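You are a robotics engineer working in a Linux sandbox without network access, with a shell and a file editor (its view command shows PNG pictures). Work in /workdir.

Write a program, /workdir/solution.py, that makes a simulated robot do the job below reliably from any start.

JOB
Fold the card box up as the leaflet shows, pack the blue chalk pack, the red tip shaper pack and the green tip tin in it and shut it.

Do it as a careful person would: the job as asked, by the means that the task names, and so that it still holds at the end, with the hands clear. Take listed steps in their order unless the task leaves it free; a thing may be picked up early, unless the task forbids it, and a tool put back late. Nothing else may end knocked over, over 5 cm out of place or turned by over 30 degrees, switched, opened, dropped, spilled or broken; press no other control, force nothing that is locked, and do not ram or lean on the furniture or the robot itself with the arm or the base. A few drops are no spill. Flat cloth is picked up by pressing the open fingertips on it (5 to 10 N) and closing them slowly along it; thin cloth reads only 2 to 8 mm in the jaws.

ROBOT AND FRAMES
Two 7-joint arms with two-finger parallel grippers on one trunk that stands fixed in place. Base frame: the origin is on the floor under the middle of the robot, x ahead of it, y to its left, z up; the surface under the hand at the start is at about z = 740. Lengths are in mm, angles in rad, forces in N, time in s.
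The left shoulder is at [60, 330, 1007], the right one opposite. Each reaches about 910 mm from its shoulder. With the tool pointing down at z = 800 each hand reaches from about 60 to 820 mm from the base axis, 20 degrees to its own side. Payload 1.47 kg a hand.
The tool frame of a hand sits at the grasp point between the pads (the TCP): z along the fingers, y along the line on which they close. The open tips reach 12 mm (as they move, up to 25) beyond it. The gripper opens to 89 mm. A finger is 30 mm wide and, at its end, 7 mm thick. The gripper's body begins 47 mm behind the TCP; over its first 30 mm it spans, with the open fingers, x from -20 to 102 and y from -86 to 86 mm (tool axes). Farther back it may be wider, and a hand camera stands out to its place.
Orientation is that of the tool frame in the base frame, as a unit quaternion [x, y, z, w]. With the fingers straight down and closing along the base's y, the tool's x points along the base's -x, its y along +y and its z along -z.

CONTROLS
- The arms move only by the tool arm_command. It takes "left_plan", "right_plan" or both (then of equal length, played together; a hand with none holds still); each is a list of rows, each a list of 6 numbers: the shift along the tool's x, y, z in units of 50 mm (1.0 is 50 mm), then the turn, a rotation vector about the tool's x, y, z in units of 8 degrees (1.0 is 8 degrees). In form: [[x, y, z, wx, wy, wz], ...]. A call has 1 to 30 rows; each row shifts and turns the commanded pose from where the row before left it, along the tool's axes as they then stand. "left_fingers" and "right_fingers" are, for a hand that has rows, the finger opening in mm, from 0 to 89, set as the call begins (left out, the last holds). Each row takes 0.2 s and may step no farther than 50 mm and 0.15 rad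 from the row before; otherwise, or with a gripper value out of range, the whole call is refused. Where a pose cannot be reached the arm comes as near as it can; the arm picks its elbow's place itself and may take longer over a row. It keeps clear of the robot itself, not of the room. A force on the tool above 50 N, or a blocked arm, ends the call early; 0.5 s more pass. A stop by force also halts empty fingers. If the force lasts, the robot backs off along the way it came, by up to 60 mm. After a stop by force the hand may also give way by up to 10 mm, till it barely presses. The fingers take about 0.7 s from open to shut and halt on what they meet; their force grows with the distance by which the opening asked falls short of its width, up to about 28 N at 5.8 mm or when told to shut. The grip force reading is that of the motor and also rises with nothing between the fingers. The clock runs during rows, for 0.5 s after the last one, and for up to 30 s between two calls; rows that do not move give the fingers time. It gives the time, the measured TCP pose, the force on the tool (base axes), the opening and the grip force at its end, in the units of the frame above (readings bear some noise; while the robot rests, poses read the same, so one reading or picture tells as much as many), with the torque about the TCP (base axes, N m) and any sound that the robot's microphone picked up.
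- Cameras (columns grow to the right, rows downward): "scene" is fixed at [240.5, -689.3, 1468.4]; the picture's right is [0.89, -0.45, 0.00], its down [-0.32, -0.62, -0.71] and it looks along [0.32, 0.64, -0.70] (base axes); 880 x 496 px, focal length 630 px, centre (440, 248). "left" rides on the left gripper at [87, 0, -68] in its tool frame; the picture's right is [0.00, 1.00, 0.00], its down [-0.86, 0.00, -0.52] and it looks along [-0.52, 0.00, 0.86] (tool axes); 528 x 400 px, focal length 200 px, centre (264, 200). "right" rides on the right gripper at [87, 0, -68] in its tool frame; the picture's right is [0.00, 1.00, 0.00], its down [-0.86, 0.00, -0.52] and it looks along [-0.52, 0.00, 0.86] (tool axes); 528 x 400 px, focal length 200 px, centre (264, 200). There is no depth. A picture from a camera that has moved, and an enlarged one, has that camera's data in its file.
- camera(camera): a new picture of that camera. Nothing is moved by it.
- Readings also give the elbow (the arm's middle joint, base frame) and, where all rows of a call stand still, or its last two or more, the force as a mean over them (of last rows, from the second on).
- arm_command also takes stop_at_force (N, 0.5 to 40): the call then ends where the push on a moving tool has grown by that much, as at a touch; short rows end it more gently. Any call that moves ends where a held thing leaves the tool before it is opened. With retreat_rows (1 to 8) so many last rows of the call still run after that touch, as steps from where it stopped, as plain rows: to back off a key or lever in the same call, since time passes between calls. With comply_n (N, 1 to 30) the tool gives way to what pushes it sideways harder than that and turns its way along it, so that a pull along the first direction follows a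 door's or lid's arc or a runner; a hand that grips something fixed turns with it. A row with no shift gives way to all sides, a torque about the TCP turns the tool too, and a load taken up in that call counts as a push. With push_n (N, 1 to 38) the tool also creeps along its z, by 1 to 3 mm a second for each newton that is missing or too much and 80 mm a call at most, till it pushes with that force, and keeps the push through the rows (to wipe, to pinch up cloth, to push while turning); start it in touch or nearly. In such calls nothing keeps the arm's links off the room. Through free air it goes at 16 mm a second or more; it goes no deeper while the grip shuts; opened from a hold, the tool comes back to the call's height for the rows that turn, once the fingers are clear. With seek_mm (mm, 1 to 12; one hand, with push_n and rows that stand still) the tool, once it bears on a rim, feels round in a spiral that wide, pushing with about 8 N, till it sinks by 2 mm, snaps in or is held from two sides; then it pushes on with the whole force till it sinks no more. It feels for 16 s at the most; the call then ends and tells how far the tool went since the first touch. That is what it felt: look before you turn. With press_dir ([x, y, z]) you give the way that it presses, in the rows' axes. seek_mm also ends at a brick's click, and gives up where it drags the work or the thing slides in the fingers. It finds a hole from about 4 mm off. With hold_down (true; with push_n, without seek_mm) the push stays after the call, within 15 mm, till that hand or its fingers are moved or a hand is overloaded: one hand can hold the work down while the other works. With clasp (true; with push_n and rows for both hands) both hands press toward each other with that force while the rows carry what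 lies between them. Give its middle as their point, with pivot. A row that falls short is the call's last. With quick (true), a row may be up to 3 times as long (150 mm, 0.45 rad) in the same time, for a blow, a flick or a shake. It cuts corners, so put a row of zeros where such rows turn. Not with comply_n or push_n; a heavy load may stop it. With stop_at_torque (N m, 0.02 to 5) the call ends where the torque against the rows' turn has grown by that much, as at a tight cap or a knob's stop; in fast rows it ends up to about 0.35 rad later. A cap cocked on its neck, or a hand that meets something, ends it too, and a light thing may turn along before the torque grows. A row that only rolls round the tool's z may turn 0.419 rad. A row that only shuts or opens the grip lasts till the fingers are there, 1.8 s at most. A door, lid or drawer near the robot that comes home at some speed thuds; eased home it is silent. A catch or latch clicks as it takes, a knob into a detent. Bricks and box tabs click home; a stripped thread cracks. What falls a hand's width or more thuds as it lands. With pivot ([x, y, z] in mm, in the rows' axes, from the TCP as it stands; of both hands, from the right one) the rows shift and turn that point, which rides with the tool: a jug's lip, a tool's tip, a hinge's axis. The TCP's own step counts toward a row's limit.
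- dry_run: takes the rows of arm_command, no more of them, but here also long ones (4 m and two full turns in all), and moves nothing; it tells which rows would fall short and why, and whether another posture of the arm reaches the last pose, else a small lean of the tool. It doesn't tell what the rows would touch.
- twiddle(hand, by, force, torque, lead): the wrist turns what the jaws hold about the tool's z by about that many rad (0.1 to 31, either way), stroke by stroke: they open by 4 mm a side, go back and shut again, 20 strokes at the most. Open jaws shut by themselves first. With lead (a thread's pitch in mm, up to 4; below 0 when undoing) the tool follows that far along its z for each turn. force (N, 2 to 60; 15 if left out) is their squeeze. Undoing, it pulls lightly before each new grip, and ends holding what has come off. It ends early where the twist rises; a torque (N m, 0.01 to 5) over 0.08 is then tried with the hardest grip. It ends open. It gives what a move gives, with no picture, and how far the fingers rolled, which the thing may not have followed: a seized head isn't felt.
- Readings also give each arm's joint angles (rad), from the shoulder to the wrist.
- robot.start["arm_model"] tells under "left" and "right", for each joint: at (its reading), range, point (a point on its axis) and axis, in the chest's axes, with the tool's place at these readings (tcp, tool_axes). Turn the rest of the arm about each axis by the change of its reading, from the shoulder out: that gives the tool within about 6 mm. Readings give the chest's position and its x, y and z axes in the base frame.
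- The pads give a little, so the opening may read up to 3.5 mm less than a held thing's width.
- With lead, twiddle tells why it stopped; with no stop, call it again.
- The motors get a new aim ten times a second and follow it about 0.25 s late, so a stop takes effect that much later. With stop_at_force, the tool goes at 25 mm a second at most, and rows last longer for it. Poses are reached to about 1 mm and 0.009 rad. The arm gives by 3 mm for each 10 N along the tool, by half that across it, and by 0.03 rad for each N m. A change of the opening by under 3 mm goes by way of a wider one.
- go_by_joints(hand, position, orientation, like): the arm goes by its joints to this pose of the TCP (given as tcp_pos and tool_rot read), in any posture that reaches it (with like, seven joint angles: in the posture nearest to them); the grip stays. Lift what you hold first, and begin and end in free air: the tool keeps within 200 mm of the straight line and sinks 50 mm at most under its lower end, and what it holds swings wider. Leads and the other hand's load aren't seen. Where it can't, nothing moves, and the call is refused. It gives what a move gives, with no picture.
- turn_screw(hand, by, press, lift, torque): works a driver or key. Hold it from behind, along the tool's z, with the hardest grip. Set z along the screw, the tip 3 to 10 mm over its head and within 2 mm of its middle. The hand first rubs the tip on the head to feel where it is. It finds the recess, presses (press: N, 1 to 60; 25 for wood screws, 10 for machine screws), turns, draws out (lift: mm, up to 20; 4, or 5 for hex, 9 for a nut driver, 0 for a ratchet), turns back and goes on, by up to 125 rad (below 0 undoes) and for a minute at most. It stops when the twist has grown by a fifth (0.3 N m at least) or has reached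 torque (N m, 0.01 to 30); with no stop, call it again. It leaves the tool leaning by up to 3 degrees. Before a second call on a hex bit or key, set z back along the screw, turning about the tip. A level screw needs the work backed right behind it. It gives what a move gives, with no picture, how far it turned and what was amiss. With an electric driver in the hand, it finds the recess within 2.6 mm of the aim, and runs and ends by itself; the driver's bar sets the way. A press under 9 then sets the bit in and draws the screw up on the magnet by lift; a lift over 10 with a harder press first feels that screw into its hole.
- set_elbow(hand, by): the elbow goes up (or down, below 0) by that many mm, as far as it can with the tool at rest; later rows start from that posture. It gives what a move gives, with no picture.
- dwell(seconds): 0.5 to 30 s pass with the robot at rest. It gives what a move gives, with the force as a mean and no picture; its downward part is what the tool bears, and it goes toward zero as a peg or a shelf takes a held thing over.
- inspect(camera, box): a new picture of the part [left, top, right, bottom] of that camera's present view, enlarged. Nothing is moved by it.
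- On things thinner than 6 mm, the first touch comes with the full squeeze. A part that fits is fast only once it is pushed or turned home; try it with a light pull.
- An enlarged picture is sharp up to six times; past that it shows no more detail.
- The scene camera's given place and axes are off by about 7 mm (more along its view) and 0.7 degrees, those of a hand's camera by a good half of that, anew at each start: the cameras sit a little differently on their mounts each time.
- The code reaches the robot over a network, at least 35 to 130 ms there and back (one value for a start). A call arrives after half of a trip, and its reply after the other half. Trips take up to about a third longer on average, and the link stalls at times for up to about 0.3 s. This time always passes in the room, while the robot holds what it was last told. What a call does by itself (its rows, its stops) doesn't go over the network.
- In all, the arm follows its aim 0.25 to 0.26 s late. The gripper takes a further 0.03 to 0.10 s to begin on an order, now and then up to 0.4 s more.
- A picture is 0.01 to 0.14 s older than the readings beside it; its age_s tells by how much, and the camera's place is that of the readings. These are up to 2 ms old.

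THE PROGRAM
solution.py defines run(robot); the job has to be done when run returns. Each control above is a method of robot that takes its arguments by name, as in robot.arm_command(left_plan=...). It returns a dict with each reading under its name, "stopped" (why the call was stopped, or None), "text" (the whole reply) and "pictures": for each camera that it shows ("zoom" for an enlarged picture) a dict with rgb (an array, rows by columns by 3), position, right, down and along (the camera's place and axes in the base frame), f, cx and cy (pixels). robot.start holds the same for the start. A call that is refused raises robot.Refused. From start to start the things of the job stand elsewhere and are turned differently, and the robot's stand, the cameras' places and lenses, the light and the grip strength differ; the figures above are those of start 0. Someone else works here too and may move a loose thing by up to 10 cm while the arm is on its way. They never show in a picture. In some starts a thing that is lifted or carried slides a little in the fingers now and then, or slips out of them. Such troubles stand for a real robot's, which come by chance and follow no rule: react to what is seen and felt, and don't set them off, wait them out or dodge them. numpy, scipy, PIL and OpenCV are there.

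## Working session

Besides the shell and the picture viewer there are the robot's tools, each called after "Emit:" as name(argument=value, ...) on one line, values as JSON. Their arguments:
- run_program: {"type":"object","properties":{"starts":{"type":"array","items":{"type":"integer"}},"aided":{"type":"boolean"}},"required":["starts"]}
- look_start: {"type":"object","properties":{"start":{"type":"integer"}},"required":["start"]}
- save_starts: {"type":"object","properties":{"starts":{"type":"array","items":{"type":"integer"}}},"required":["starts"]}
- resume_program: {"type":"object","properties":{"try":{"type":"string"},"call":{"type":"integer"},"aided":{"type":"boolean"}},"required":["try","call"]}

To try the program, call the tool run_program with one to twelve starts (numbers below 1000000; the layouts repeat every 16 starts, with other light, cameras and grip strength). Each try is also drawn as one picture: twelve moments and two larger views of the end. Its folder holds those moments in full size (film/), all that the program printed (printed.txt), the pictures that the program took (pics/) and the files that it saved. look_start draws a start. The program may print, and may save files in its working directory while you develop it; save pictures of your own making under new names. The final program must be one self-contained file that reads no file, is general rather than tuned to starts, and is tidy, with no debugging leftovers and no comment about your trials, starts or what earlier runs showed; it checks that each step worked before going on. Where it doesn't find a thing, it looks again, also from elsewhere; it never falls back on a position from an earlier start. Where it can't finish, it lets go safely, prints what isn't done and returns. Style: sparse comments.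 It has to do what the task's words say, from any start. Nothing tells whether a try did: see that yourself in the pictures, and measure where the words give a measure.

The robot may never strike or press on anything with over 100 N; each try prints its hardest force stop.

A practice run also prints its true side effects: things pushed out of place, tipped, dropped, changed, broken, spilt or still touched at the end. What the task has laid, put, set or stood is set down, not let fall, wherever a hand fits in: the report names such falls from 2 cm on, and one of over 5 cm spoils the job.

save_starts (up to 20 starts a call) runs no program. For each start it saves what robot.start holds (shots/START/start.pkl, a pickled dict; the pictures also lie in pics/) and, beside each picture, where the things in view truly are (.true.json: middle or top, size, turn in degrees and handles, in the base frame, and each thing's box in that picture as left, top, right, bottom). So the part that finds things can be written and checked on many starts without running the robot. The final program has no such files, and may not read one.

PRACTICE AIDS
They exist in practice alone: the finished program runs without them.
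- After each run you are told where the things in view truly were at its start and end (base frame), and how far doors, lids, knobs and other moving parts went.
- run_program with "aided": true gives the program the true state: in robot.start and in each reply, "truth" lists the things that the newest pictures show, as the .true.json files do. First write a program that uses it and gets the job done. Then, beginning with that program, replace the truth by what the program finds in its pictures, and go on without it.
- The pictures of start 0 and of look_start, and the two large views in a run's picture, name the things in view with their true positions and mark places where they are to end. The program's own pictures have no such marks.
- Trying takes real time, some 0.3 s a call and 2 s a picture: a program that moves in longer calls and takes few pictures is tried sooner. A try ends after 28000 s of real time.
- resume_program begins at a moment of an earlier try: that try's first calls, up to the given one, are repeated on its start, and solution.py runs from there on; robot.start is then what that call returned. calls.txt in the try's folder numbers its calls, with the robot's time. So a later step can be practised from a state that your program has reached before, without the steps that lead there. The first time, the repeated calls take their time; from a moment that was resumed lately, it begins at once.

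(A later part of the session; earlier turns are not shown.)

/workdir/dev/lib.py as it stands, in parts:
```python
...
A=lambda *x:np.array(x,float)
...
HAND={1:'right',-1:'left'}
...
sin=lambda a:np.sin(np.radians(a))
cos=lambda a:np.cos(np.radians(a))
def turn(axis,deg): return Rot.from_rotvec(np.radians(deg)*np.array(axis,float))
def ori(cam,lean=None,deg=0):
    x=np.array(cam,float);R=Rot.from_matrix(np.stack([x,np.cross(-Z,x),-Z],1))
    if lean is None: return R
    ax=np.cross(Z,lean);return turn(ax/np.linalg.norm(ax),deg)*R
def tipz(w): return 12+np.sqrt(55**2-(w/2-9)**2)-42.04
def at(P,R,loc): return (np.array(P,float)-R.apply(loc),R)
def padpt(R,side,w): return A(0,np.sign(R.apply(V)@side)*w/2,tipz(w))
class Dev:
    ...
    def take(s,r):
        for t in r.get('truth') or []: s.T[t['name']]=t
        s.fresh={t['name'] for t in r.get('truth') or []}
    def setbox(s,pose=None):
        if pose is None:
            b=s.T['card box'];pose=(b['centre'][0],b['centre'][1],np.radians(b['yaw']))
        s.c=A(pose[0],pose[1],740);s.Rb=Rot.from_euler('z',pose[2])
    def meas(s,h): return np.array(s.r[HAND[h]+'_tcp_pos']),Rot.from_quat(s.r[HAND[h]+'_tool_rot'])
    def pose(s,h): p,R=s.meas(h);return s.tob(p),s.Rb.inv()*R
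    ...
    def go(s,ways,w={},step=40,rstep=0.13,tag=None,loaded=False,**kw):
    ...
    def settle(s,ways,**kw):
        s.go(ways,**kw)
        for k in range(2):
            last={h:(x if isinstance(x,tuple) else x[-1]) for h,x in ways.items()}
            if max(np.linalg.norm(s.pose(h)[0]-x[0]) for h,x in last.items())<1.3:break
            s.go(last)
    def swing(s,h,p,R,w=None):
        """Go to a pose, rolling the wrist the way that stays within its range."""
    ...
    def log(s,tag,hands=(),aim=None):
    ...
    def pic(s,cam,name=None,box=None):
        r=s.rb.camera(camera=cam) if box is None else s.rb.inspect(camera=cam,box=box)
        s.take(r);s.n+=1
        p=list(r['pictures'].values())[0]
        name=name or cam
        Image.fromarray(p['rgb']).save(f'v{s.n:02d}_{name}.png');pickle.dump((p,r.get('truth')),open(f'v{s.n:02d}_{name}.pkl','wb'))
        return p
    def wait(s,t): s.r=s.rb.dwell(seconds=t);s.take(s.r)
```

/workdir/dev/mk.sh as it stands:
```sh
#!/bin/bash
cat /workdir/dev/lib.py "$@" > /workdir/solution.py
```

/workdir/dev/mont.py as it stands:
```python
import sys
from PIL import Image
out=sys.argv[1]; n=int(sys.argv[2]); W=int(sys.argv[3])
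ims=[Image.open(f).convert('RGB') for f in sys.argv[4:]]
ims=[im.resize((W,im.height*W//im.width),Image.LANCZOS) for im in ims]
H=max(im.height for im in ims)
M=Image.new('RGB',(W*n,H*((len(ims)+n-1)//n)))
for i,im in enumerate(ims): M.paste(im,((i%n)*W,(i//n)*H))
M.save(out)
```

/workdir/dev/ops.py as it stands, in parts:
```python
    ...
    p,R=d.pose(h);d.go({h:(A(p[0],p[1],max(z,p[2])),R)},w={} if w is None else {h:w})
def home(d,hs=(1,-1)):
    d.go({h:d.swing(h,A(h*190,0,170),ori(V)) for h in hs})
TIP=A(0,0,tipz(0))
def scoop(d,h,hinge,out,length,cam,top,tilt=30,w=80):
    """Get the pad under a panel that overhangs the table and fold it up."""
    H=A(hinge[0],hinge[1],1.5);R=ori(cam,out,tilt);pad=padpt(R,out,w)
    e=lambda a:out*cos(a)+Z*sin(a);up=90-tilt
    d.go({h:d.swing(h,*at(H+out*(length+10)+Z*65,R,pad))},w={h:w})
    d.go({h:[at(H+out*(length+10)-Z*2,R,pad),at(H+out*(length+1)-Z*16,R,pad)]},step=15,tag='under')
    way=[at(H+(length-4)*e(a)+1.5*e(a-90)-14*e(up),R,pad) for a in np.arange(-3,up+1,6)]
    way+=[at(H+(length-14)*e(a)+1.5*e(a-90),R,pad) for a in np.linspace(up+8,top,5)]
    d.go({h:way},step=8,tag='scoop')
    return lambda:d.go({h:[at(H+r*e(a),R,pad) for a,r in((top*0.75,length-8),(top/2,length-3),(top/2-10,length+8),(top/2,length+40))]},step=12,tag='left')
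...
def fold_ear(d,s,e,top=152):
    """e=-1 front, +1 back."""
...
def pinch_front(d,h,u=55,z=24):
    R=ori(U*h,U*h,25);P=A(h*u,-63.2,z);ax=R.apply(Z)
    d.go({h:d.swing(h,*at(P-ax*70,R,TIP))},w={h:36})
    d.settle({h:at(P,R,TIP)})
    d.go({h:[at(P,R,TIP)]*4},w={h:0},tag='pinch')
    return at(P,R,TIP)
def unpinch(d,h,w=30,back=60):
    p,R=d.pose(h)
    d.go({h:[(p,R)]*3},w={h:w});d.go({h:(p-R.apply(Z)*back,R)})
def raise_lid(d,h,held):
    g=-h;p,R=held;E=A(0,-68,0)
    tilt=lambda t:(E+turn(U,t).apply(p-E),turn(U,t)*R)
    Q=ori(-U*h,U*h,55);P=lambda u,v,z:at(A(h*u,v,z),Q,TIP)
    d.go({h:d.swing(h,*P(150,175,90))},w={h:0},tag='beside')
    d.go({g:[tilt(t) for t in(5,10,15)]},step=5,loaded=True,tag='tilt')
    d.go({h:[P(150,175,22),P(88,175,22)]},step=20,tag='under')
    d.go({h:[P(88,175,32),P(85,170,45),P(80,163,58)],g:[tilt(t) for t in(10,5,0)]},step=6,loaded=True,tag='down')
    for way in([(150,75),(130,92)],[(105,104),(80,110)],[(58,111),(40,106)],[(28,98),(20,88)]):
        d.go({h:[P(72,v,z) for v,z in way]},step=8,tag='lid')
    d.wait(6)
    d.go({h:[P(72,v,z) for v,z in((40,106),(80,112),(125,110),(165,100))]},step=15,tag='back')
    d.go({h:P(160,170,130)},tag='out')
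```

Emit:
resume_program(try="runs/025_start11", call=133, aided=true)

```text
start 11: the program ran to its end; ended at 332 s after 34 calls; force stops 0; side effects: care box front is still touched; care box inner is still touched; picture: runs/026_start11/film.png
truly, at the start (base frame, mm): card box middle [529.0, 9.0, 741.0], turned -78.0 degrees; blue chalk pack middle [512.0, 270.0, 752.0], turned -150.0 degrees; card box inside top [530.0, 9.0, 743.0], turned -78.0 degrees; red tip shaper pack middle [631.0, 245.0, 750.0], turned -20.0 degrees; green tip tin middle [673.0, -188.0, 749.0], turned 111.0 degrees; card box left side middle [507.0, 114.0, 741.0], turned to 0.0 degrees (shut 90.0, open 0.0); card box left front ear middle [418.0, 96.0, 741.0], turned to -0.0 degrees (shut 90.0, open 0.0); card box left back ear middle [592.0, 132.0, 741.0], turned to 0.0 degrees (shut 90.0, open 0.0); card box right front ear middle [462.0, -116.0, 741.0], turned to -0.0 degrees (shut 90.0, open 0.0); card box right side middle [551.0, -97.0, 741.0], turned to 0.0 degrees (shut 90.0, open 0.0); card box inner wall middle [394.0, -20.0, 741.0], turned to 0.0 degrees (shut 90.0, open 0.0); card box wall top middle [418.0, -15.0, 741.0], turned to -0.0 degrees (shut 90.0, open 0.0); card box front wall middle [442.0, -10.0, 741.0], turned to -0.0 degrees (shut 90.0, open 0.0); card box left lid wing middle [679.0, 140.0, 741.0], turned to 0.0 degrees (shut 90.0, open 0.0); card box back wall middle [615.0, 27.0, 741.0], turned to -0.0 degrees (shut 90.0, open 0.0); card box right back ear middle [637.0, -79.0, 741.0], turned to 0.0 degrees (shut 90.0, open 0.0)
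truly, at the end (base frame, mm): card box middle [473.0, 1.0, 743.0], turned -90.0 degrees; blue chalk pack middle [512.0, 270.0, 752.0], turned -150.0 degrees; card box inside top [475.0, 1.0, 745.0], turned -90.0 degrees; red tip shaper pack middle [631.0, 245.0, 750.0], turned -20.0 degrees; green tip tin middle [673.0, -188.0, 749.0], turned 111.0 degrees; card box wall top middle [410.0, 3.0, 787.0], turned to 84.6 degrees (shut 90.0, open 0.0); card box inner wall middle [413.0, 2.0, 766.0], turned to 96.0 degrees (shut 90.0, open 0.0); card box front wall middle [407.0, 2.0, 765.0], turned to 89.5 degrees (shut 90.0, open 0.0); card box left side middle [474.0, 88.0, 763.0], turned to 89.9 degrees (shut 90.0, open 0.0); card box right lid wing middle [595.0, -96.0, 835.0], turned to 1.3 degrees (shut 90.0, open 0.0); card box left back ear middle [555.0, 105.0, 762.0], turned to -45.0 degrees (shut 90.0, open 0.0); card box back wall middle [555.0, 1.0, 759.0], turned to 45.2 degrees (shut 90.0, open 0.0); card box right side middle [473.0, -85.0, 767.0], turned to 90.3 degrees (shut 90.0, open 0.0); card box right back ear middle [537.0, -61.0, 766.0], turned to 88.4 degrees (shut 90.0, open 0.0); card box lid flap middle [626.0, 4.0, 902.0], turned to -0.0 degrees (shut 90.0, open 0.0); card box lid middle [595.0, 2.0, 830.0], turned to 21.5 degrees (shut 90.0, open 0.0)
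truly, parts that move: card box left side turns from 90 (shut) to 0 (open) degrees: 0 at the start, 0 to 91.7 on the way, 89.9 at the end; card box left front ear turns from 90 (shut) to 0 (open) degrees: -0 at the start, -0 to 91.1 on the way, 89.6 at the end; card box left back ear turns from 90 (shut) to 0 (open) degrees: 0 at the start, -45 to 0 on the way, -45 at the end; card box right front ear turns from 90 (shut) to 0 (open) degrees: -0 at the start, -0 to 91 on the way, 89.6 at the end; card box right side turns from 90 (shut) to 0 (open) degrees: 0 at the start, 0 to 90.3 on the way, 90.3 at the end; card box inner wall turns from 90 (shut) to 0 (open) degrees: 0 at the start, 0 to 103.4 on the way, 96 at the end; card box wall top turns from 90 (shut) to 0 (open) degrees: -0 at the start, -0 to 84.6 on the way, 84.6 at the end; card box front wall turns from 90 (shut) to 0 (open) degrees: -0 at the start, -0 to 90.8 on the way, 89.5 at the end
265s pinch: L(-64,-63,46) F(1,2,1) w9 | LBE=-45 RBE=-45 b(-0,1,2,-91,t0)
266s seat: L(-64,-64,46) F(-1,-2,10) w9 | LBE=-45 RBE=-45 b(0,0,2,-91,t0)
281s ear: R(56,43,33) F(-0,0,-0) w0 | RBE=150 b(1,0,2,-91,t0)
284s back: R(65,93,90) F(-1,-0,0) w0 | RBE=88 b(1,0,2,-91,t0)
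287s over: R(-74,73,98) F(-0,-0,-0) w0 E50/0 [right hand out of reach, approached as far as the arm can: row 4 (row 4: joint 1 at its end (1 is at the shoulder); short by 10.0 mm and 0.0 rad)] | LBE=-45 RBE=88 b(1,0,2,-91,t0)
288s None: R(-75,73,97) F(1,-0,0) w0 E80/0 [right hand out of reach, approached as far as the arm can: row 1 (row 1: joint 1 at its end (1 is at the shoulder); short by 27.0 mm and 0.0 rad)] | LBE=-45 RBE=88 b(1,0,2,-91,t0)
290s None: R(-81,52,97) F(0,-0,-1) w0 E69/0 | LBE=-45 RBE=88 b(1,0,2,-91,t0)
297s ear: R(-81,52,97) F(0,-2,-1) w0 L(-64,-63,46) F(0,0,10) w9 | LBE=-44 RBE=88 b(1,0,2,-91,t0)
301s back: R(-64,94,100) F(-0,-0,-1) w0 | LBE=-44 RBE=88 b(1,0,2,-91,t0)
307s beside: R(170,174,103) F(0,0,0) w0 | LBE=-44 RBE=88 b(1,1,2,-91,t0)
308s tilt: L(-65,-76,44) F(-2,-1,5) w9 | LBE=-44 RBE=88 b(0,-3,18,-91,t15)
311s under: R(107,173,36) F(0,-0,-1) w0 | RBE=88 b(0,-3,18,-90,t15)
313s down: R(100,163,70) F(3,-1,-2) w0 L(-65,-64,46) F(-2,1,2) w10 E2/2 | RBE=88 BW=35 LID=9 RW=5 b(-3,4,7,-88,t3)
315s lid: R(93,129,108) F(5,-0,-3) w0 | RBE=88 BW=59 LID=8 RW=6 b(-4,4,11,-88,t5)
317s lid: R(91,80,125) F(3,1,-0) w0 | RBE=89 BW=87 LID=7 RW=4 b(-1,2,12,-90,t6)
319s lid: R(91,42,119) F(1,3,0) w0 | RBE=90 LID=38 RW=2 b(3,-3,9,-92,t4)
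321s lid: R(96,25,105) F(5,9,5) w0 E7/1 | RBE=90 LID=45 b(5,-10,2,-95,t1)
330s back: R(88,160,109) F(3,1,3) w0 E8/1 | LBE=-45 RBE=88 LID=32 b(-1,-0,2,-90,t1)
331s out: R(179,168,143) F(-0,-0,0) w0 E3/1 | LBE=-45 RBE=88 BW=45 b(1,-1,3,-90,t1)
```

```bash
cd /workdir; ls runs/026_start11/film | head -20; python3 - <<'E'
import pickle,glob
from PIL import Image
fs=sorted(glob.glob('/workdir/runs/026_start11/film/*'))
print(fs)
E
python3 dev/mont.py view/m.png 2 800 runs/026_start11/v02_scene.png runs/026_start11/v03_scene.png runs/026_start11/v04_scene.png runs/026_start11/v05_right.png
```

```text
00_242s.png
01_255s.png
02_258s.png
03_258s.png
04_274s.png
05_284s.png
06_284s.png
07_301s.png
08_303s.png
09_319s.png
10_332s.png
11_332s.png
['/workdir/runs/026_start11/film/00_242s.png', '/workdir/runs/026_start11/film/01_255s.png', '/workdir/runs/026_start11/film/02_258s.png', '/workdir/runs/026_start11/film/03_258s.png', '/workdir/runs/026_start11/film/04_274s.png', '/workdir/runs/026_start11/film/05_284s.png', '/workdir/runs/026_start11/film/06_284s.png', '/workdir/runs/026_start11/film/07_301s.png', '/workdir/runs/026_start11/film/08_303s.png', '/workdir/runs/026_start11/film/09_319s.png', '/workdir/runs/026_start11/film/10_332s.png', '/workdir/runs/026_start11/film/11_332s.png']
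```

View /workdir/view/m.png

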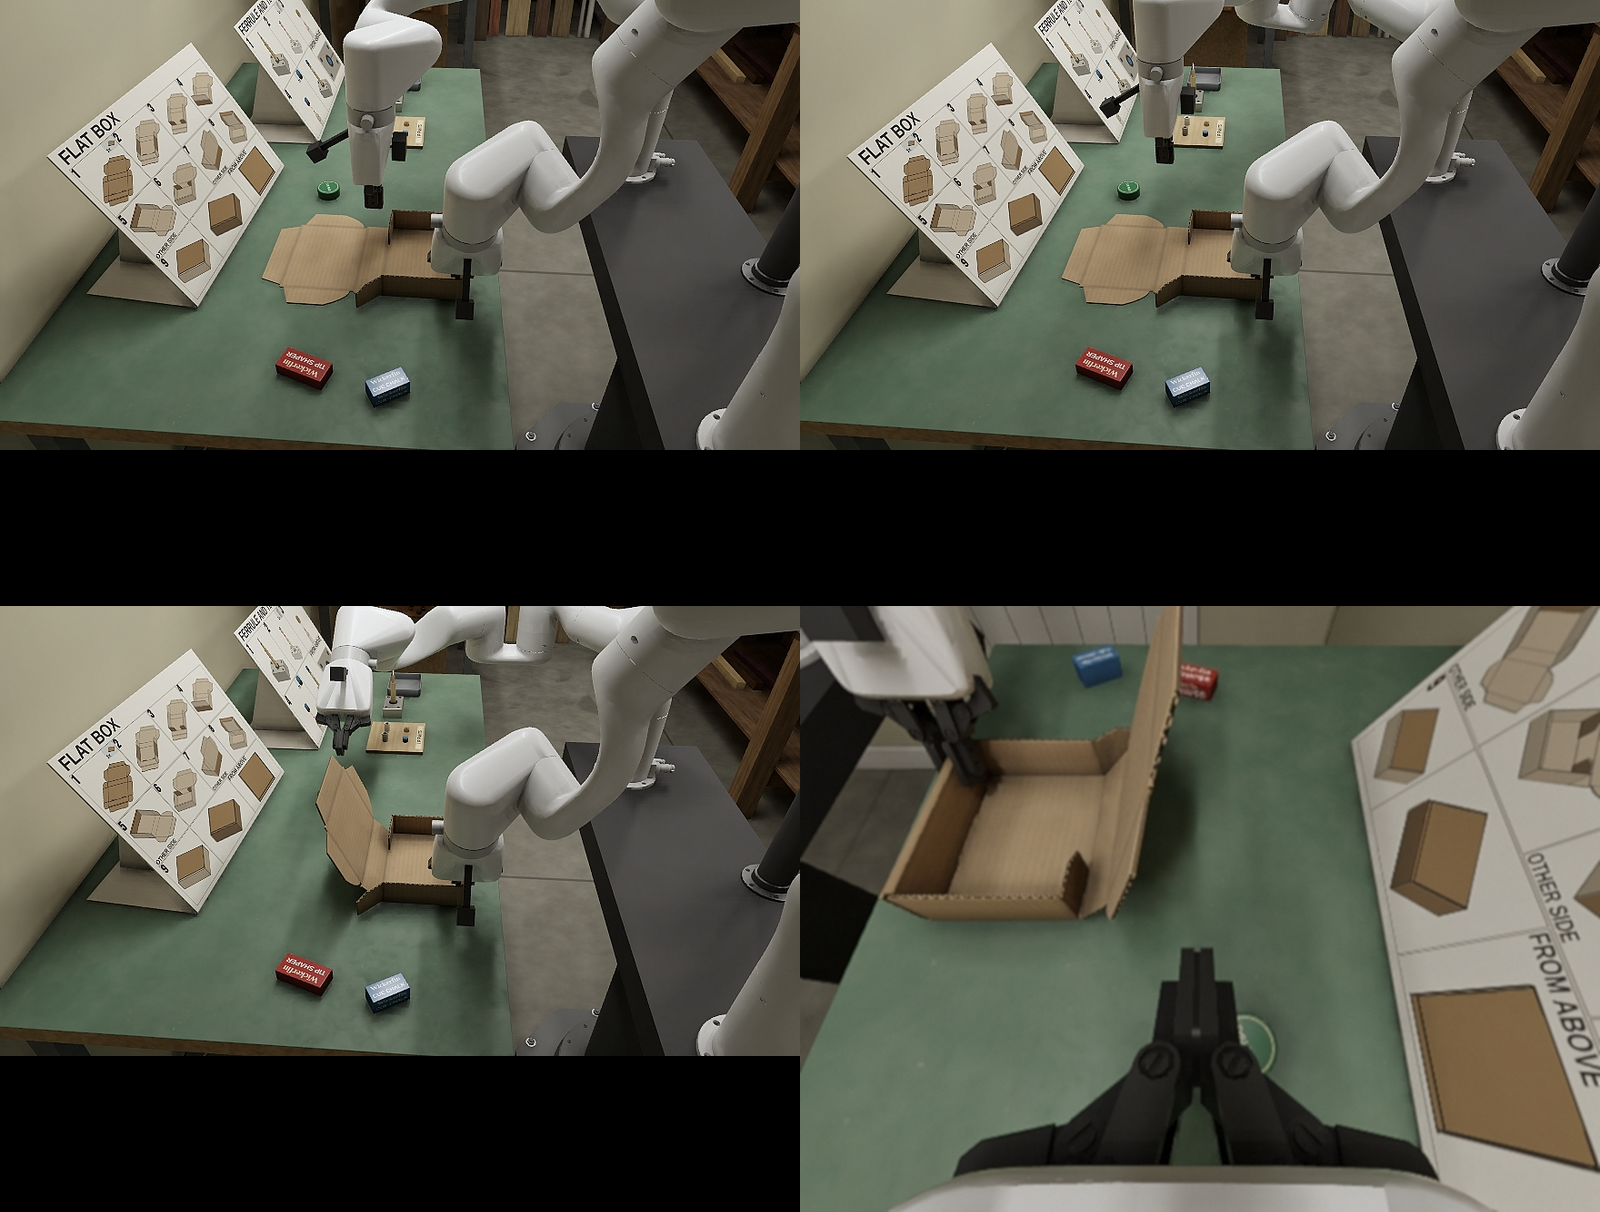

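```bash
cd /workdir; python3 - <<'E'
s=open('dev/ops.py').read()
s=s.replace('''def home(d,hs=(1,-1)):
    d.go({h:d.swing(h,A(h*190,0,170),ori(V)) for h in hs})
''','''def home(d,hs=(1,-1)):
    d.go({h:d.swing(h,A(h*200,-20,170),ori(V)) for h in hs})
    for h in hs:
        like=A(h*0.3,0.15,0,1.4,0,1.25,h*-2.8)
        q=np.array(d.r[HAND[h]+'_joint angles'])
        if d.V>1:print('q',h,q)
        if abs(q-like)[[0,2,4]].max()>0.7:
            p,R=d.meas(h)
            d.r=d.rb.go_by_joints(hand=HAND[h],position=list(map(float,p)),orientation=list(map(float,R.as_quat())),like=list(map(float,like)));d.take(d.r)
            d.cmd[h]=d.meas(h)
            if d.V>1:print('  reset',np.array(d.r[HAND[h]+'_joint angles']),d.r[HAND[h]+'_elbow'])
''')
s=s.replace("[(58,111),(40,106)],[(28,98),(20,88)]):","[(58,111),(36,106)]):").replace("((40,106),(80,112),(125,110),(165,100))","((60,112),(90,112),(130,108),(170,98))")
s+='''
class Lid:
    def __init__(s,v,z,lean): s.o=A(0,v,z);s.R=turn(U,-lean)
    def __call__(s,pose): return s.o+s.R.apply(pose[0]),s.R*pose[1]
def pinch_lid(d,h,L):
    R=ori(U*h,U*h,15)
    P=lambda z:L(at(A(h*12,0,z),R,TIP))
    d.go({h:d.swing(h,*L((A(h*170,0,215),R)))},w={h:89})
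    d.go({h:[P(190),P(97)]},tag='over')
    d.go({h:[P(97)]*5},w={h:0},tag='pinched')
def unpinch_lid(d,h,L):
    p,R=d.pose(h);d.go({h:[(p,R)]*3},w={h:70});d.go({h:[(p+L.R.apply(Z*85),R),(p+L.R.apply(Z*85+U*h*170),R)]})
def wrap_wing(d,h,L):
    w=40;R=ori(U*h,U*h,50);s0=84
    corner=padpt(R,-V,w)+A(-15,0,0)
    def P(a,r=24):
        n=A(-h*sin(a),-cos(a),0);k=np.clip((110-a)/40,0,1)
        return L(at(A(h*(82+r*cos(a)),-r*sin(a),s0)-1.5*n+V*7*k,R,corner))
    p,Q=P(-25)
    d.go({h:d.swing(h,p+U*h*60,Q)},w={h:w},tag='wing0')
    d.go({h:P(-25)})
    d.go({h:[P(a) for a in range(-10,51,15)]},step=6,tag='50')
    d.go({h:[P(a) for a in range(65,96,15)]},step=6,tag='95',loaded=True)
    d.go({h:[P(a) for a in range(110,141,15)]},step=6,tag='140',loaded=True)
    end=L(at(A(h*52,-1.5,s0),R,A(-15,0,tipz(6))))
    d.go({h:[end]*2},w={h:24},step=6,tag='in',loaded=True)
    d.go({h:[end]*4},w={h:0},tag='squeeze',loaded=True)
    d.wait(7)
def leave_wing(d,h,L):
    p,R=d.pose(h);q=p+L.R.apply(-V*6)
    d.go({h:[(q,R)]*4},w={h:85},tag='open')
    d.go({h:(q+L.R.apply(A(h*90,0,30)),R)},tag='left')
def wrap_flap(d,h,L,squeeze=0):
    w=40;R=ori(U*h,U*h,15);corner=padpt(R,-V,w)+A(15,0,0)
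    def P(a,r=23):
        n=A(0,-cos(a),-sin(a));k=np.clip((110-a)/40,0,1)
        return L(at(A(h*30,-r*sin(a),123+r*cos(a))-1.5*n+V*7*k,R,corner))
    p,Q=P(-25)
    d.go({h:d.swing(h,p+L.R.apply(Z*45),Q)},w={h:w},tag='flap0')
    d.go({h:P(-25)})
    d.go({h:[P(a) for a in range(-10,51,15)]},step=6,tag='50')
    d.go({h:[P(a) for a in range(65,96,15)]},step=6,tag='95',loaded=True)
    d.go({h:[P(a) for a in range(110,141,15)]},step=6,tag='140',loaded=True)
    end=L(at(A(h*30,-1.5,92),R,A(15,0,tipz(6))))
    d.go({h:[end]*2},w={h:24},step=6,tag='in',loaded=True)
    d.go({h:[end]*4},w={h:squeeze},tag='squeeze',loaded=True)
    d.wait(7)
    q=end[0]+L.R.apply(-V*6);R=end[1]
    d.go({h:[(q,R)]*4},w={h:85},tag='open')
    d.go({h:[(q+L.R.apply(Z*60),R),(q+L.R.apply(Z*80+U*h*150),R)]},tag='left')
'''
open('dev/ops.py','w').write(s)
E
cat > dev/e8.py <<'E'
def run(robot):
    d=Dev(robot);d.pic('scene');d.setbox();d.show=('LBE','RBE','BW','LID','LW','RW','FL');d.V=2
    home(d)
    for h in (1,-1):
        pinch_front(d,-h);d.setbox();held=d.pose(-h)
        d.go({-h:(held[0]-Z*3,held[1])},loaded=True)
        fold_ear(d,h,1);home(d,[h])
        if h==1: unpinch(d,-1);home(d,[-1]);d.pic('scene');d.setbox()
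    raise_lid(d,-1,held)
    unpinch(d,1);home(d);d.pic('scene');d.setbox();d.log('up')
E
dev/mk.sh dev/ops.py dev/e8.py
```

```text
(no output)
```

Emit:
resume_program(try="runs/025_start11", call=133, aided=true)

```text
start 11: the program ran to its end; ended at 368 s after 49 calls; force stops 0; side effects: none; picture: runs/027_start11/film.png
truly, at the start (base frame, mm): card box middle [529.0, 9.0, 741.0], turned -78.0 degrees; blue chalk pack middle [512.0, 270.0, 752.0], turned -150.0 degrees; card box inside top [530.0, 9.0, 743.0], turned -78.0 degrees; red tip shaper pack middle [631.0, 245.0, 750.0], turned -20.0 degrees; green tip tin middle [673.0, -188.0, 749.0], turned 111.0 degrees; card box left side middle [507.0, 114.0, 741.0], turned to 0.0 degrees (shut 90.0, open 0.0); card box left front ear middle [418.0, 96.0, 741.0], turned to -0.0 degrees (shut 90.0, open 0.0); card box left back ear middle [592.0, 132.0, 741.0], turned to 0.0 degrees (shut 90.0, open 0.0); card box right front ear middle [462.0, -116.0, 741.0], turned to -0.0 degrees (shut 90.0, open 0.0); card box right side middle [551.0, -97.0, 741.0], turned to 0.0 degrees (shut 90.0, open 0.0); card box inner wall middle [394.0, -20.0, 741.0], turned to 0.0 degrees (shut 90.0, open 0.0); card box wall top middle [418.0, -15.0, 741.0], turned to -0.0 degrees (shut 90.0, open 0.0); card box front wall middle [442.0, -10.0, 741.0], turned to -0.0 degrees (shut 90.0, open 0.0); card box left lid wing middle [679.0, 140.0, 741.0], turned to 0.0 degrees (shut 90.0, open 0.0); card box back wall middle [615.0, 27.0, 741.0], turned to -0.0 degrees (shut 90.0, open 0.0); card box right back ear middle [637.0, -79.0, 741.0], turned to 0.0 degrees (shut 90.0, open 0.0)
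truly, at the end (base frame, mm): card box middle [472.0, 4.0, 741.0], turned -92.0 degrees; blue chalk pack middle [512.0, 270.0, 752.0], turned -150.0 degrees; card box inside top [474.0, 4.0, 743.0], turned -92.0 degrees; red tip shaper pack middle [631.0, 245.0, 750.0], turned -20.0 degrees; card box left side middle [476.0, 90.0, 763.0], turned to 91.7 degrees (shut 90.0, open 0.0); card box right side middle [469.0, -82.0, 763.0], turned to 90.3 degrees (shut 90.0, open 0.0); card box right lid wing middle [592.0, -98.0, 831.0], turned to 0.0 degrees (shut 90.0, open 0.0); card box left lid wing middle [599.0, 98.0, 831.0], turned to 1.5 degrees (shut 90.0, open 0.0); card box left back ear middle [539.0, 63.0, 762.0], turned to 87.9 degrees (shut 90.0, open 0.0); card box right back ear middle [534.0, -60.0, 763.0], turned to 88.6 degrees (shut 90.0, open 0.0); card box wall top middle [409.0, 7.0, 785.0], turned to 84.1 degrees (shut 90.0, open 0.0); card box inner wall middle [413.0, 7.0, 764.0], turned to 94.9 degrees (shut 90.0, open 0.0); card box front wall middle [406.0, 7.0, 763.0], turned to 89.4 degrees (shut 90.0, open 0.0); card box lid middle [595.0, 0.0, 828.0], turned to 19.1 degrees (shut 90.0, open 0.0); card box lid flap middle [628.0, -1.0, 900.0], turned to -0.0 degrees (shut 90.0, open 0.0); card box back wall middle [554.0, 1.0, 757.0], turned to 46.1 degrees (shut 90.0, open 0.0)
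truly, parts that move: card box left side turns from 90 (shut) to 0 (open) degrees: 0 at the start, 0 to 91.7 on the way, 91.7 at the end; card box left front ear turns from 90 (shut) to 0 (open) degrees: -0 at the start, -0 to -0 on the way, -0 at the end; card box left back ear turns from 90 (shut) to 0 (open) degrees: 0 at the start, -44.6 to 150 on the way, 87.9 at the end; card box right front ear turns from 90 (shut) to 0 (open) degrees: -0 at the start, -0 to -0 on the way, -0 at the end; card box right side turns from 90 (shut) to 0 (open) degrees: 0 at the start, 0 to 90.3 on the way, 90.3 at the end; card box inner wall turns from 90 (shut) to 0 (open) degrees: 0 at the start, 0 to 96.3 on the way, 94.9 at the end; card box wall top turns from 90 (shut) to 0 (open) degrees: -0 at the start, -0 to 84.6 on the way, 84.1 at the end; card box front wall turns from 90 (shut) to 0 (open) degrees: -0 at the start, -0 to 90.6 on the way, 89.4 at the end
q 1 [ 2.3  0.3 -2.   2.3  0.3  1.   0.1]
  reset [-1.5 -1.5  1.2  2.2  1.3  1.8 -0.6] [75.0, -37.9, 1050.9]
q -1 [ 1.5 -0.2 -1.1  2.3 -0.3  0.9  0.5]
  reset [ 1.9 -0.9 -1.3  2.3 -0.9  1.3  1. ] [178.5, 520.2, 1203.0]
273s pinch: L(-65,-63,46) F(-0,0,-0) w10 | LBE=-45 RBE=-45 b(-0,1,2,-91,t0)
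290s ear: R(57,43,34) F(-1,-0,0) w0 | LBE=-45 RBE=151 b(1,1,2,-91,t0)
294s back: R(64,93,89) F(1,-0,0) w0 | LBE=-45 RBE=89 b(1,1,2,-91,t0)
q 1 [-1.4 -1.5  1.2  2.2  1.3  1.8 -0.6]
  reset [-1.4 -1.5  1.2  2.2  1.3  1.8 -0.6] [71.0, -39.2, 1050.8]
q -1 [ 1.9 -0.9 -1.4  2.3 -0.9  1.3  1. ]
  reset [ 1.9 -0.8 -1.4  2.3 -0.8  1.2  0.9] [167.7, 506.8, 1221.1]
311s pinch: R(65,-64,46) F(-1,-0,-0) w10 | LBE=-45 RBE=89 b(0,0,2,-91,t0)
327s ear: L(-58,45,33) F(1,1,-0) w0 | LBE=150 RBE=89 b(-2,-1,2,-91,t0)
330s back: L(-66,93,90) F(1,-0,0) w0 | LBE=88 RBE=89 b(-2,-1,2,-91,t0)
q -1 [ 1.9 -0.8 -1.3  2.3 -0.8  1.2  0.9]
  reset [ 1.8 -0.7 -1.4  2.3 -0.8  1.2  0.9] [157.6, 492.7, 1237.9]
336s beside: L(-168,175,104) F(0,-0,-1) w0 | LBE=88 RBE=89 b(-2,-1,1,-91,t0)
337s tilt: R(64,-76,47) F(0,1,-1) w10 | LBE=88 RBE=89 b(-1,-3,18,-91,t14)
340s under: L(-109,175,37) F(-2,1,-1) w0 | LBE=88 RBE=89 b(0,-2,19,-92,t14)
342s down: L(-101,162,71) F(-3,0,-3) w0 R(66,-64,48) F(3,1,3) w10 E2/2 | LBE=88 RBE=89 BW=34 LID=9 LW=5 b(3,4,8,-94,t3)
344s lid: L(-93,130,107) F(-6,1,-1) w0 | LBE=88 RBE=89 BW=57 LID=9 LW=6 b(2,3,12,-94,t6)
346s lid: L(-90,80,125) F(-2,0,-0) w0 | LBE=89 RBE=89 BW=87 LID=7 LW=4 b(-1,-0,13,-92,t7)
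348s lid: L(-92,37,122) F(-0,4,1) w0 | LBE=90 BW=91 LID=39 LW=2 b(-6,-4,11,-89,t6)
357s back: L(-91,169,109) F(0,1,1) w0 E3/1 | LBE=88 RBE=89 BW=48 LID=20 b(-5,-2,10,-91,t6)
359s out: L(-181,170,145) F(1,-0,-0) w0 | LBE=88 RBE=89 BW=48 b(-5,-2,10,-91,t6)
q 1 [-1.4 -1.3  1.2  2.2  1.2  1.7 -0.5]
  reset [-1.4 -1.5  1.2  2.2  1.2  1.8 -0.6] [71.0, -34.6, 1058.2]
q -1 [ 1.8 -0.6 -1.3  2.3 -0.6  1.1  0.8]
  reset [ 1.8 -0.5 -1.3  2.3 -0.6  1.   0.7] [132.5, 448.8, 1269.0]
368s up: | LBE=88 RBE=89 BW=46 LID=19 b(0,0,1,-92,t0)
```

```bash
cd /workdir; cat > dev/kin.py <<'E'
import pickle,numpy as np
from scipy.spatial.transform import Rotation as Rot
from scipy.optimize import least_squares
np.set_printoptions(precision=2,suppress=True,linewidth=200)
st=pickle.load(open('/workdir/shots/11/start.pkl','rb'))
M=st['arm_model']
def fk(hand,q):
    m=M[hand];js=m['joints'] if isinstance(m,dict) and 'joints' in m else m
    p=np.array(m['tcp'],float);R=np.array(m['tool_axes'],float).T;pts=[np.array(j['point'],float) for j in js]
    for i in range(6,-1,-1):
        j=js[i];r=Rot.from_rotvec(np.array(j['axis'])*(q[i]-j['at'])).as_matrix();o=np.array(j['point'],float)
        p=o+r@(p-o);R=r@R
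        for k in range(i+1,7):pts[k]=o+r@(pts[k]-o)
    off=np.array([0,0,1007.])
    return p+off,R,[x+off for x in pts]
if __name__=='__main__':
    print(M['right']);print(M['left'])
    for hand,h in(('right',1),('left',-1)):
        for x in(400,480):
          for j3 in(-1.2,-0.6,0,0.6,1.2):
            T=np.array([[1,0,0],[0,-1,0],[0,0,-1.]])
            def f(z):
                q=np.insert(z,2,j3);p,R,_=fk(hand,q)
                return np.r_[(p-[x,-h*200,910])/100,Rot.from_matrix(R.T@T).as_rotvec()]
            r=least_squares(f,[0.4-j3,0.1,2.2,0,1,0.3]);q=np.insert(r.x,2,j3)
            print(hand,x,q,round(r.cost,5),fk(hand,q)[2][3])
E
python3 dev/kin.py
```

```text
{'at': [1.49819, -0.40073, -0.89553, 2.0347, -0.31678, 1.37427, -2.43369], 'range': [[-3.05433, 3.05433], [-2.02458, 2.05949], [-3.05433, 3.05433], [-0.05236, 3.15905], [-3.05433, 3.05433], [-1.65806, 3.10669], [-3.05433, 3.05433]], 'point': [[60.0, -330.0, 0.0], [60.0, -330.0, 0.0], [51.7, -444.0, 269.8], [94.8, -416.8, 282.6], [376.8, -207.7, 288.5], [376.8, -207.7, 288.5], [434.8, -158.4, 191.6]], 'axis': [[0.0, 0.0, 1.0], [-0.9974, 0.0725, 0.0], [-0.0283, -0.389, 0.9208], [-0.5713, 0.7622, 0.3045], [0.7462, 0.6368, -0.1939], [-0.6493, 0.7605, -0.0012], [0.0018, -0.0001, -1.0]], 'slides': [False, False, False, False, False, False, False], 'tcp': [435.1, -158.4, 41.8], 'tool_axes': [[-1.0, 0.0012, -0.0018], [0.0012, 1.0, -0.0001], [0.0018, -0.0001, -1.0]]}
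{'at': [1.39626, -0.38415, -1.03079, 2.13506, -0.34802, 1.23098, -2.62236], 'range': [[-3.05433, 3.05433], [-2.02458, 2.05949], [-3.05433, 3.05433], [-0.05236, 3.15905], [-3.05433, 3.05433], [-1.65806, 3.10669], [-3.05433, 3.05433]], 'point': [[60.0, 330.0, 0.0], [60.0, 330.0, 0.0], [40.9, 438.1, 271.7], [89.6, 421.3, 281.8], [404.1, 271.9, 236.4], [404.1, 271.9, 236.4], [470.1, 234.1, 139.4]], 'axis': [[0.0, 0.0, -1.0], [0.9848, 0.1737, 0.0], [0.0651, -0.369, -0.9272], [0.3682, 0.8724, -0.3214], [-0.8185, 0.4681, 0.333], [0.4965, 0.868, 0.0002], [-0.0004, 0.0, 1.0]], 'slides': [False, False, False, False, False, False, False], 'tcp': [470.2, 234.1, -10.4], 'tool_axes': [[-1.0, 0.0003, -0.0004], [0.0003, 1.0, 0.0], [0.0004, 0.0, -1.0]]}Traceback (most recent call last):
  File "/workdir/dev/kin.py", line 25, in <module>
    r=least_squares(f,[0.4-j3,0.1,2.2,0,1,0.3]);q=np.insert(r.x,2,j3)
    return func(*args, **kwargs)
    vector_fun = VectorFunction(
        fun_wrapped,
    ...<6 lines>...
        workers=workers
    )
    self._update_fun()
    ~~~~~~~~~~~~~~~~^^
    self.f = self.fun_wrapped(xp_copy(self.x))
             ~~~~~~~~~~~~~~~~^^^^^^^^^^^^^^^^^
    return np.atleast_1d(self.fun(x))
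                         ~~~~~~~~^^^
    return self.f(x, *self.args, **self.kwargs)
           ~~~~~~^^^^^^^^^^^^^^^^^^^^^^^^^^^^^^
  File "/workdir/dev/kin.py", line 23, in f
    q=np.insert(z,2,j3);p,R,_=fk(hand,q)
                              ~~^^^^^^^^
  File "/workdir/dev/kin.py", line 9, in fk
    p=np.array(m['tcp'],float);R=np.array(m['tool_axes'],float).T;pts=[np.array(j['point'],float) for j in js]
                                                                                ~^^^^^^^^^
TypeError: string indices must be integers, not 'str'
```

```bash
cd /workdir; python3 - <<'E'
s=open('dev/kin.py').read()
s=s.replace("js=m['joints'] if isinstance(m,dict) and 'joints' in m else m","js=[dict(point=a,axis=b,at=c) for a,b,c in zip(m['point'],m['axis'],m['at'])]").replace("print(M['right']);print(M['left'])","pass").replace("(('right',1),('left',-1))","(('right',1),)")
open('dev/kin.py','w').write(s)
E
python3 dev/kin.py
```

```text
right 400 [ 1.83 -1.08 -1.2   2.42 -0.98  1.43  1.15] 0.0 [ 170.66 -558.51 1162.38]
right 400 [ 0.99 -0.34 -0.6   2.5  -0.24  0.94  0.56] 0.0 [  53.16 -394.23 1297.58]
right 400 [ 0.37 -0.28  0.    2.51  0.    0.92  0.37] 0.0 [  30.88 -341.12 1303.03]
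right 400 [-0.26 -0.34  0.6   2.5   0.24  0.94  0.17] 0.0 [  12.04 -286.68 1297.57]
right 400 [-1.1  -1.08  1.2   2.41  0.98  1.43 -0.42] 0.0 [  -9.97  -86.01 1162.5 ]
right 480 [ 1.52 -0.08 -1.2   2.25 -0.1   0.93  0.38] 0.0 [ 108.59 -338.16 1300.57]
right 480 [ 0.9  -0.04 -0.6   2.25 -0.03  0.92  0.32] 0.0 [ 103.54 -322.62 1301.38]
right 480 [ 0.3  -0.03  0.    2.25  0.    0.92  0.3 ] 0.0 [ 101.8  -317.05 1301.44]
right 480 [-0.3  -0.04  0.6   2.25  0.03  0.92  0.28] 0.0 [ 100.09 -311.46 1301.38]
right 480 [-0.92 -0.08  1.2   2.25  0.1   0.93  0.22] 0.0 [  95.47 -295.75 1300.56]
```

```bash
cd /workdir; sed -i 's/like=A(h\*0.3,0.15,0,1.4,0,1.25,h\*-2.8)/like=A(0.3,0,0,2.25,0,0.92,0.3)/; s/>0.7:/>0.6:/' dev/ops.py
cat > dev/e9.py <<'E'
def run(robot):
    d=Dev(robot);d.pic('scene');d.setbox();d.show=('LBE','RBE','BW','LID','LW','RW','FL');d.V=2
    home(d)
    L=Lid(96,33,20)
    pinch_lid(d,-1,L);wrap_wing(d,1,L);d.pic('scene');d.pic('right');leave_wing(d,1,L);d.pic('scene')
    unpinch_lid(d,-1,L);home(d);d.pic('scene');d.log('one')
    pinch_lid(d,1,L);wrap_wing(d,-1,L);unpinch_lid(d,1,L)
    wrap_flap(d,1,L);d.pic('scene')
    leave_wing(d,-1,L);home(d);d.pic('scene');d.log('all')
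E
dev/mk.sh dev/ops.py dev/e9.py; tail -1 runs/027_start11/calls.txt
```

```text
182 367.8 s camera
```

Emit:
resume_program(try="runs/027_start11", call=182, aided=true)

```text
start 11: the program ran to its end; ended at 479 s after 52 calls; force stops 0; side effects: none; picture: runs/028_start11/film.png
truly, at the start (base frame, mm): card box middle [529.0, 9.0, 741.0], turned -78.0 degrees; blue chalk pack middle [512.0, 270.0, 752.0], turned -150.0 degrees; card box inside top [530.0, 9.0, 743.0], turned -78.0 degrees; red tip shaper pack middle [631.0, 245.0, 750.0], turned -20.0 degrees; green tip tin middle [673.0, -188.0, 749.0], turned 111.0 degrees; card box left side middle [507.0, 114.0, 741.0], turned to 0.0 degrees (shut 90.0, open 0.0); card box left front ear middle [418.0, 96.0, 741.0], turned to -0.0 degrees (shut 90.0, open 0.0); card box left back ear middle [592.0, 132.0, 741.0], turned to 0.0 degrees (shut 90.0, open 0.0); card box right front ear middle [462.0, -116.0, 741.0], turned to -0.0 degrees (shut 90.0, open 0.0); card box right side middle [551.0, -97.0, 741.0], turned to 0.0 degrees (shut 90.0, open 0.0); card box inner wall middle [394.0, -20.0, 741.0], turned to 0.0 degrees (shut 90.0, open 0.0); card box wall top middle [418.0, -15.0, 741.0], turned to -0.0 degrees (shut 90.0, open 0.0); card box front wall middle [442.0, -10.0, 741.0], turned to -0.0 degrees (shut 90.0, open 0.0); card box left lid wing middle [679.0, 140.0, 741.0], turned to 0.0 degrees (shut 90.0, open 0.0); card box back wall middle [615.0, 27.0, 741.0], turned to -0.0 degrees (shut 90.0, open 0.0); card box right back ear middle [637.0, -79.0, 741.0], turned to 0.0 degrees (shut 90.0, open 0.0)
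truly, at the end (base frame, mm): card box middle [401.0, -26.0, 741.0], turned -90.0 degrees; blue chalk pack middle [512.0, 270.0, 752.0], turned -150.0 degrees; card box inside top [403.0, -26.0, 743.0], turned -90.0 degrees; red tip shaper pack middle [631.0, 245.0, 750.0], turned -20.0 degrees; green tip tin middle [673.0, -188.0, 749.0], turned 111.0 degrees; card box right lid wing middle [523.0, -123.0, 832.0], turned to 0.0 degrees (shut 90.0, open 0.0); card box left lid wing middle [522.0, 72.0, 832.0], turned to 1.3 degrees (shut 90.0, open 0.0); card box right side middle [401.0, -112.0, 763.0], turned to 90.3 degrees (shut 90.0, open 0.0); card box right back ear middle [465.0, -88.0, 763.0], turned to 87.2 degrees (shut 90.0, open 0.0); card box lid flap middle [550.0, -25.0, 902.0], turned to 8.6 degrees (shut 90.0, open 0.0); card box lid middle [521.0, -25.0, 830.0], turned to 18.8 degrees (shut 90.0, open 0.0); card box left side middle [401.0, 60.0, 763.0], turned to 91.7 degrees (shut 90.0, open 0.0); card box left back ear middle [465.0, 36.0, 762.0], turned to 88.0 degrees (shut 90.0, open 0.0); card box back wall middle [482.0, -26.0, 757.0], turned to 47.5 degrees (shut 90.0, open 0.0); card box wall top middle [337.0, -26.0, 785.0], turned to 83.4 degrees (shut 90.0, open 0.0); card box inner wall middle [341.0, -26.0, 764.0], turned to 95.6 degrees (shut 90.0, open 0.0)
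truly, parts that move: card box left side turns from 90 (shut) to 0 (open) degrees: 0 at the start, 0 to 91.7 on the way, 91.7 at the end; card box left front ear turns from 90 (shut) to 0 (open) degrees: -0 at the start, -0 to -0 on the way, -0 at the end; card box left back ear turns from 90 (shut) to 0 (open) degrees: 0 at the start, -44.6 to 151.8 on the way, 88 at the end; card box right front ear turns from 90 (shut) to 0 (open) degrees: -0 at the start, -0 to -0 on the way, -0 at the end; card box right side turns from 90 (shut) to 0 (open) degrees: 0 at the start, 0 to 90.3 on the way, 90.3 at the end; card box inner wall turns from 90 (shut) to 0 (open) degrees: 0 at the start, 0 to 97 on the way, 95.6 at the end; card box wall top turns from 90 (shut) to 0 (open) degrees: -0 at the start, -0 to 84 on the way, 83.4 at the end; card box front wall turns from 90 (shut) to 0 (open) degrees: -0 at the start, -0 to 90.6 on the way, 89.4 at the end
ID=17 FL=9 b(33,-65,1,-92,t0)
426s pinched: R(18,138,145) F(-0,0,-0) w0 | LBE=88 RBE=87 BW=39 LID=17 FL=9 b(33,-65,1,-92,t0)
430s wing0: L(-191,163,103) F(-1,0,-0) w40 | LBE=88 RBE=87 BW=39 LID=17 FL=9 b(33,-65,1,-92,t0)
434s 50: L(-125,136,113) F(0,1,-0) w40 | LBE=88 RBE=87 BW=39 LID=17 FL=9 b(33,-65,1,-92,t0)
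436s 95: L(-106,125,116) F(-0,-1,1) w40 E3/0 | LBE=88 RBE=87 BW=39 LID=17 FL=9 b(33,-65,1,-92,t0)
437s 140: L(-90,130,115) F(0,-1,0) w40 | LBE=88 RBE=87 BW=39 LID=17 FL=9 b(33,-66,1,-92,t0)
439s in: L(-78,126,117) F(1,-0,0) w24 | LBE=88 RBE=87 BW=39 LID=17 FL=9 b(33,-66,1,-92,t0)
440s squeeze: L(-78,126,117) F(-1,-0,-0) w0 | LBE=88 RBE=87 BW=39 LID=17 FL=9 b(33,-66,1,-92,t0)
451s None: R(17,162,208) F(1,1,0) w70 E173/0 [right hand out of reach, approached as far as the arm can: row 3 (row 3: the arm is stretched; short by 17.0 mm and 0.0 rad)] | LBE=88 RBE=87 BW=47 LID=18 FL=9 b(33,-66,1,-92,t0)
452s flap0: R(17,162,208) F(0,1,-0) w40 E46/0 [right hand out of reach, approached as far as the arm can: row 1 (row 1: the arm is stretched; short by 23.0 mm and 0.0 rad)] | LBE=88 RBE=87 BW=47 LID=18 FL=9 b(33,-66,1,-92,t0)
453s None: R(19,163,206) F(-0,0,1) w40 E38/0 [right hand out of reach, approached as far as the arm can: row 1 (row 1: the arm is stretched; short by 37.0 mm and 0.0 rad)] | LBE=88 RBE=87 BW=47 LID=18 FL=9 b(33,-66,1,-92,t0)
454s 50: R(20,165,201) F(-0,-1,0) w40 E16/0 [right hand out of reach, approached as far as the arm can: row 2 (row 2: the arm is stretched; short by 6.0 mm and 0.0 rad)] | LBE=88 RBE=87 BW=47 LID=18 FL=9 b(33,-66,1,-92,t0)
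456s 95: R(22,148,190) F(1,0,0) w40 E17/0 | LBE=88 RBE=87 BW=47 LID=18 FL=9 b(33,-66,1,-92,t0)
458s 140: R(20,146,172) F(-0,0,-0) w40 E16/0 | LBE=88 RBE=87 BW=47 LID=18 FL=9 b(33,-66,1,-92,t0)
459s in: R(20,137,161) F(-1,0,-0) w24 E15/0 | LBE=88 RBE=87 BW=47 LID=18 FL=9 b(33,-66,1,-92,t0)
461s squeeze: R(20,137,161) F(0,0,-0) w0 E15/0 | LBE=88 RBE=87 BW=47 LID=18 FL=9 b(33,-66,1,-92,t0)
470s open: R(22,130,148) F(0,-1,0) w85 | LBE=88 RBE=87 BW=51 LID=19 FL=9 b(34,-66,1,-93,t0)
472s left: R(172,155,226) F(-0,-1,-0) w85 | LBE=88 RBE=87 BW=48 LID=19 FL=9 b(34,-66,1,-93,t0)
474s open: L(-78,120,119) F(-0,1,1) w85 | LBE=88 RBE=87 BW=48 LID=19 FL=9 b(33,-71,1,-90,t0)
475s left: L(-167,130,146) F(0,-0,0) w85 | LBE=88 RBE=87 BW=48 LID=19 FL=9 b(33,-71,1,-90,t0)
q 1 [-0.  -0.1  0.3  2.4  0.1  0.9  0.3]
q -1 [ 0.1 -0.1  0.2  2.3  0.   0.9  0.2]
479s all: | LBE=88 RBE=87 BW=48 LID=19 FL=9 b(33,-71,1,-90,t0)
```

```bash
cd /workdir; head -12 runs/028_start11/printed.txt | cut -c1-260
```

```text
q 1 [-1.4 -1.5  1.2  2.2  1.2  1.8 -0.5]
  reset [ 0.3 -0.1  0.   2.4 -0.   0.9  0.4] [73.0, -327.2, 1304.0]
q -1 [ 1.8 -0.5 -1.3  2.3 -0.6  1.1  0.7]
  reset [ 0.3 -0.1 -0.   2.3 -0.   0.9  0.3] [86.3, 321.1, 1303.5]
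379s over: L(-103,166,234) F(1,0,0) w89 E125/0 [left hand out of reach, approached as far as the arm can: row 2 (row 2: the arm is stretched; short by 9.0 mm and 0.0 rad)] | LBE=88 RBE=88 BW=46 LID=19 b(0,0,1,-92,t0)
382s pinched: L(-20,137,146) F(0,0,1) w3 | LBE=88 RBE=88 BW=40 LID=26 FL=20 b(35,-60,21,-92,t17)
386s wing0: R(191,162,102) F(-0,-1,-0) w40 | LBE=88 RBE=88 BW=40 LID=25 FL=20 b(35,-60,20,-92,t17)
389s 50: R(128,136,111) F(2,3,-2) w40 | LBE=88 RBE=88 BW=40 LID=24 FL=19 b(29,-64,21,-94,t16)
391s 95: R(113,127,113) F(6,3,-3) w42 E5/0 | LBE=88 RBE=88 BW=40 LID=23 FL=20 b(28,-61,19,-93,t15)
393s 140: R(97,130,111) F(7,-0,-1) w44 E6/0 | LBE=88 RBE=88 BW=40 LID=23 FL=21 b(30,-58,19,-92,t15)
394s in: R(89,127,113) F(12,-0,-0) w33 E10/1 | LBE=88 RBE=88 BW=40 LID=23 FL=21 b(29,-55,19,-91,t15)
400s squeeze: R(89,127,113) F(12,-3,-1) w33 E9/1 | LBE=88 RBE=88 BW=40 LID=23 FL=21 b(29,-55,19,-91,t15)
```

```bash
cd /workdir; python3 - <<'E'
s=open('dev/ops.py').read()
i=s.index('def pinch_lid');j=s.index('def wrap_wing')
s=s[:i]+'''def pinch_lid(d,h,L):
    R=ori(U*h,U*h,48)
    P=lambda u,z:L(at(A(h*u,0,z),R,TIP))
    d.go({h:d.swing(h,*P(160,130))},w={h:80})
    d.settle({h:P(52,98)},tag='over')
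    d.go({h:[P(52,98)]*5},w={h:0},tag='pinched')
def unpinch_lid(d,h,L):
    p,R=d.pose(h);d.go({h:[(p,R)]*3},w={h:70});d.go({h:(p+L.R.apply(Z*50+U*h*110),R)})
'''+s[j:]
s=s.replace("w=40;R=ori(U*h,U*h,15);corner","w=40;R=ori(U*h,U*h,40);corner").replace("d.swing(h,p+L.R.apply(Z*45),Q)","d.swing(h,p+L.R.apply(U*h*90),Q)").replace("[(q+L.R.apply(Z*60),R),(q+L.R.apply(Z*80+U*h*150),R)]","[(q+L.R.apply(Z*45+U*h*38),R),(q+L.R.apply(Z*60+U*h*130),R)]")
open('dev/ops.py','w').write(s)
s=open('dev/e9.py').read().replace("Lid(96,33,20)","Lid(96,33,23)").replace("d.V=2","d.V=1").replace("'LBE','RBE',","")
open('dev/e9.py','w').write(s)
E
dev/mk.sh dev/ops.py dev/e9.py
```

```text
(no output)
```

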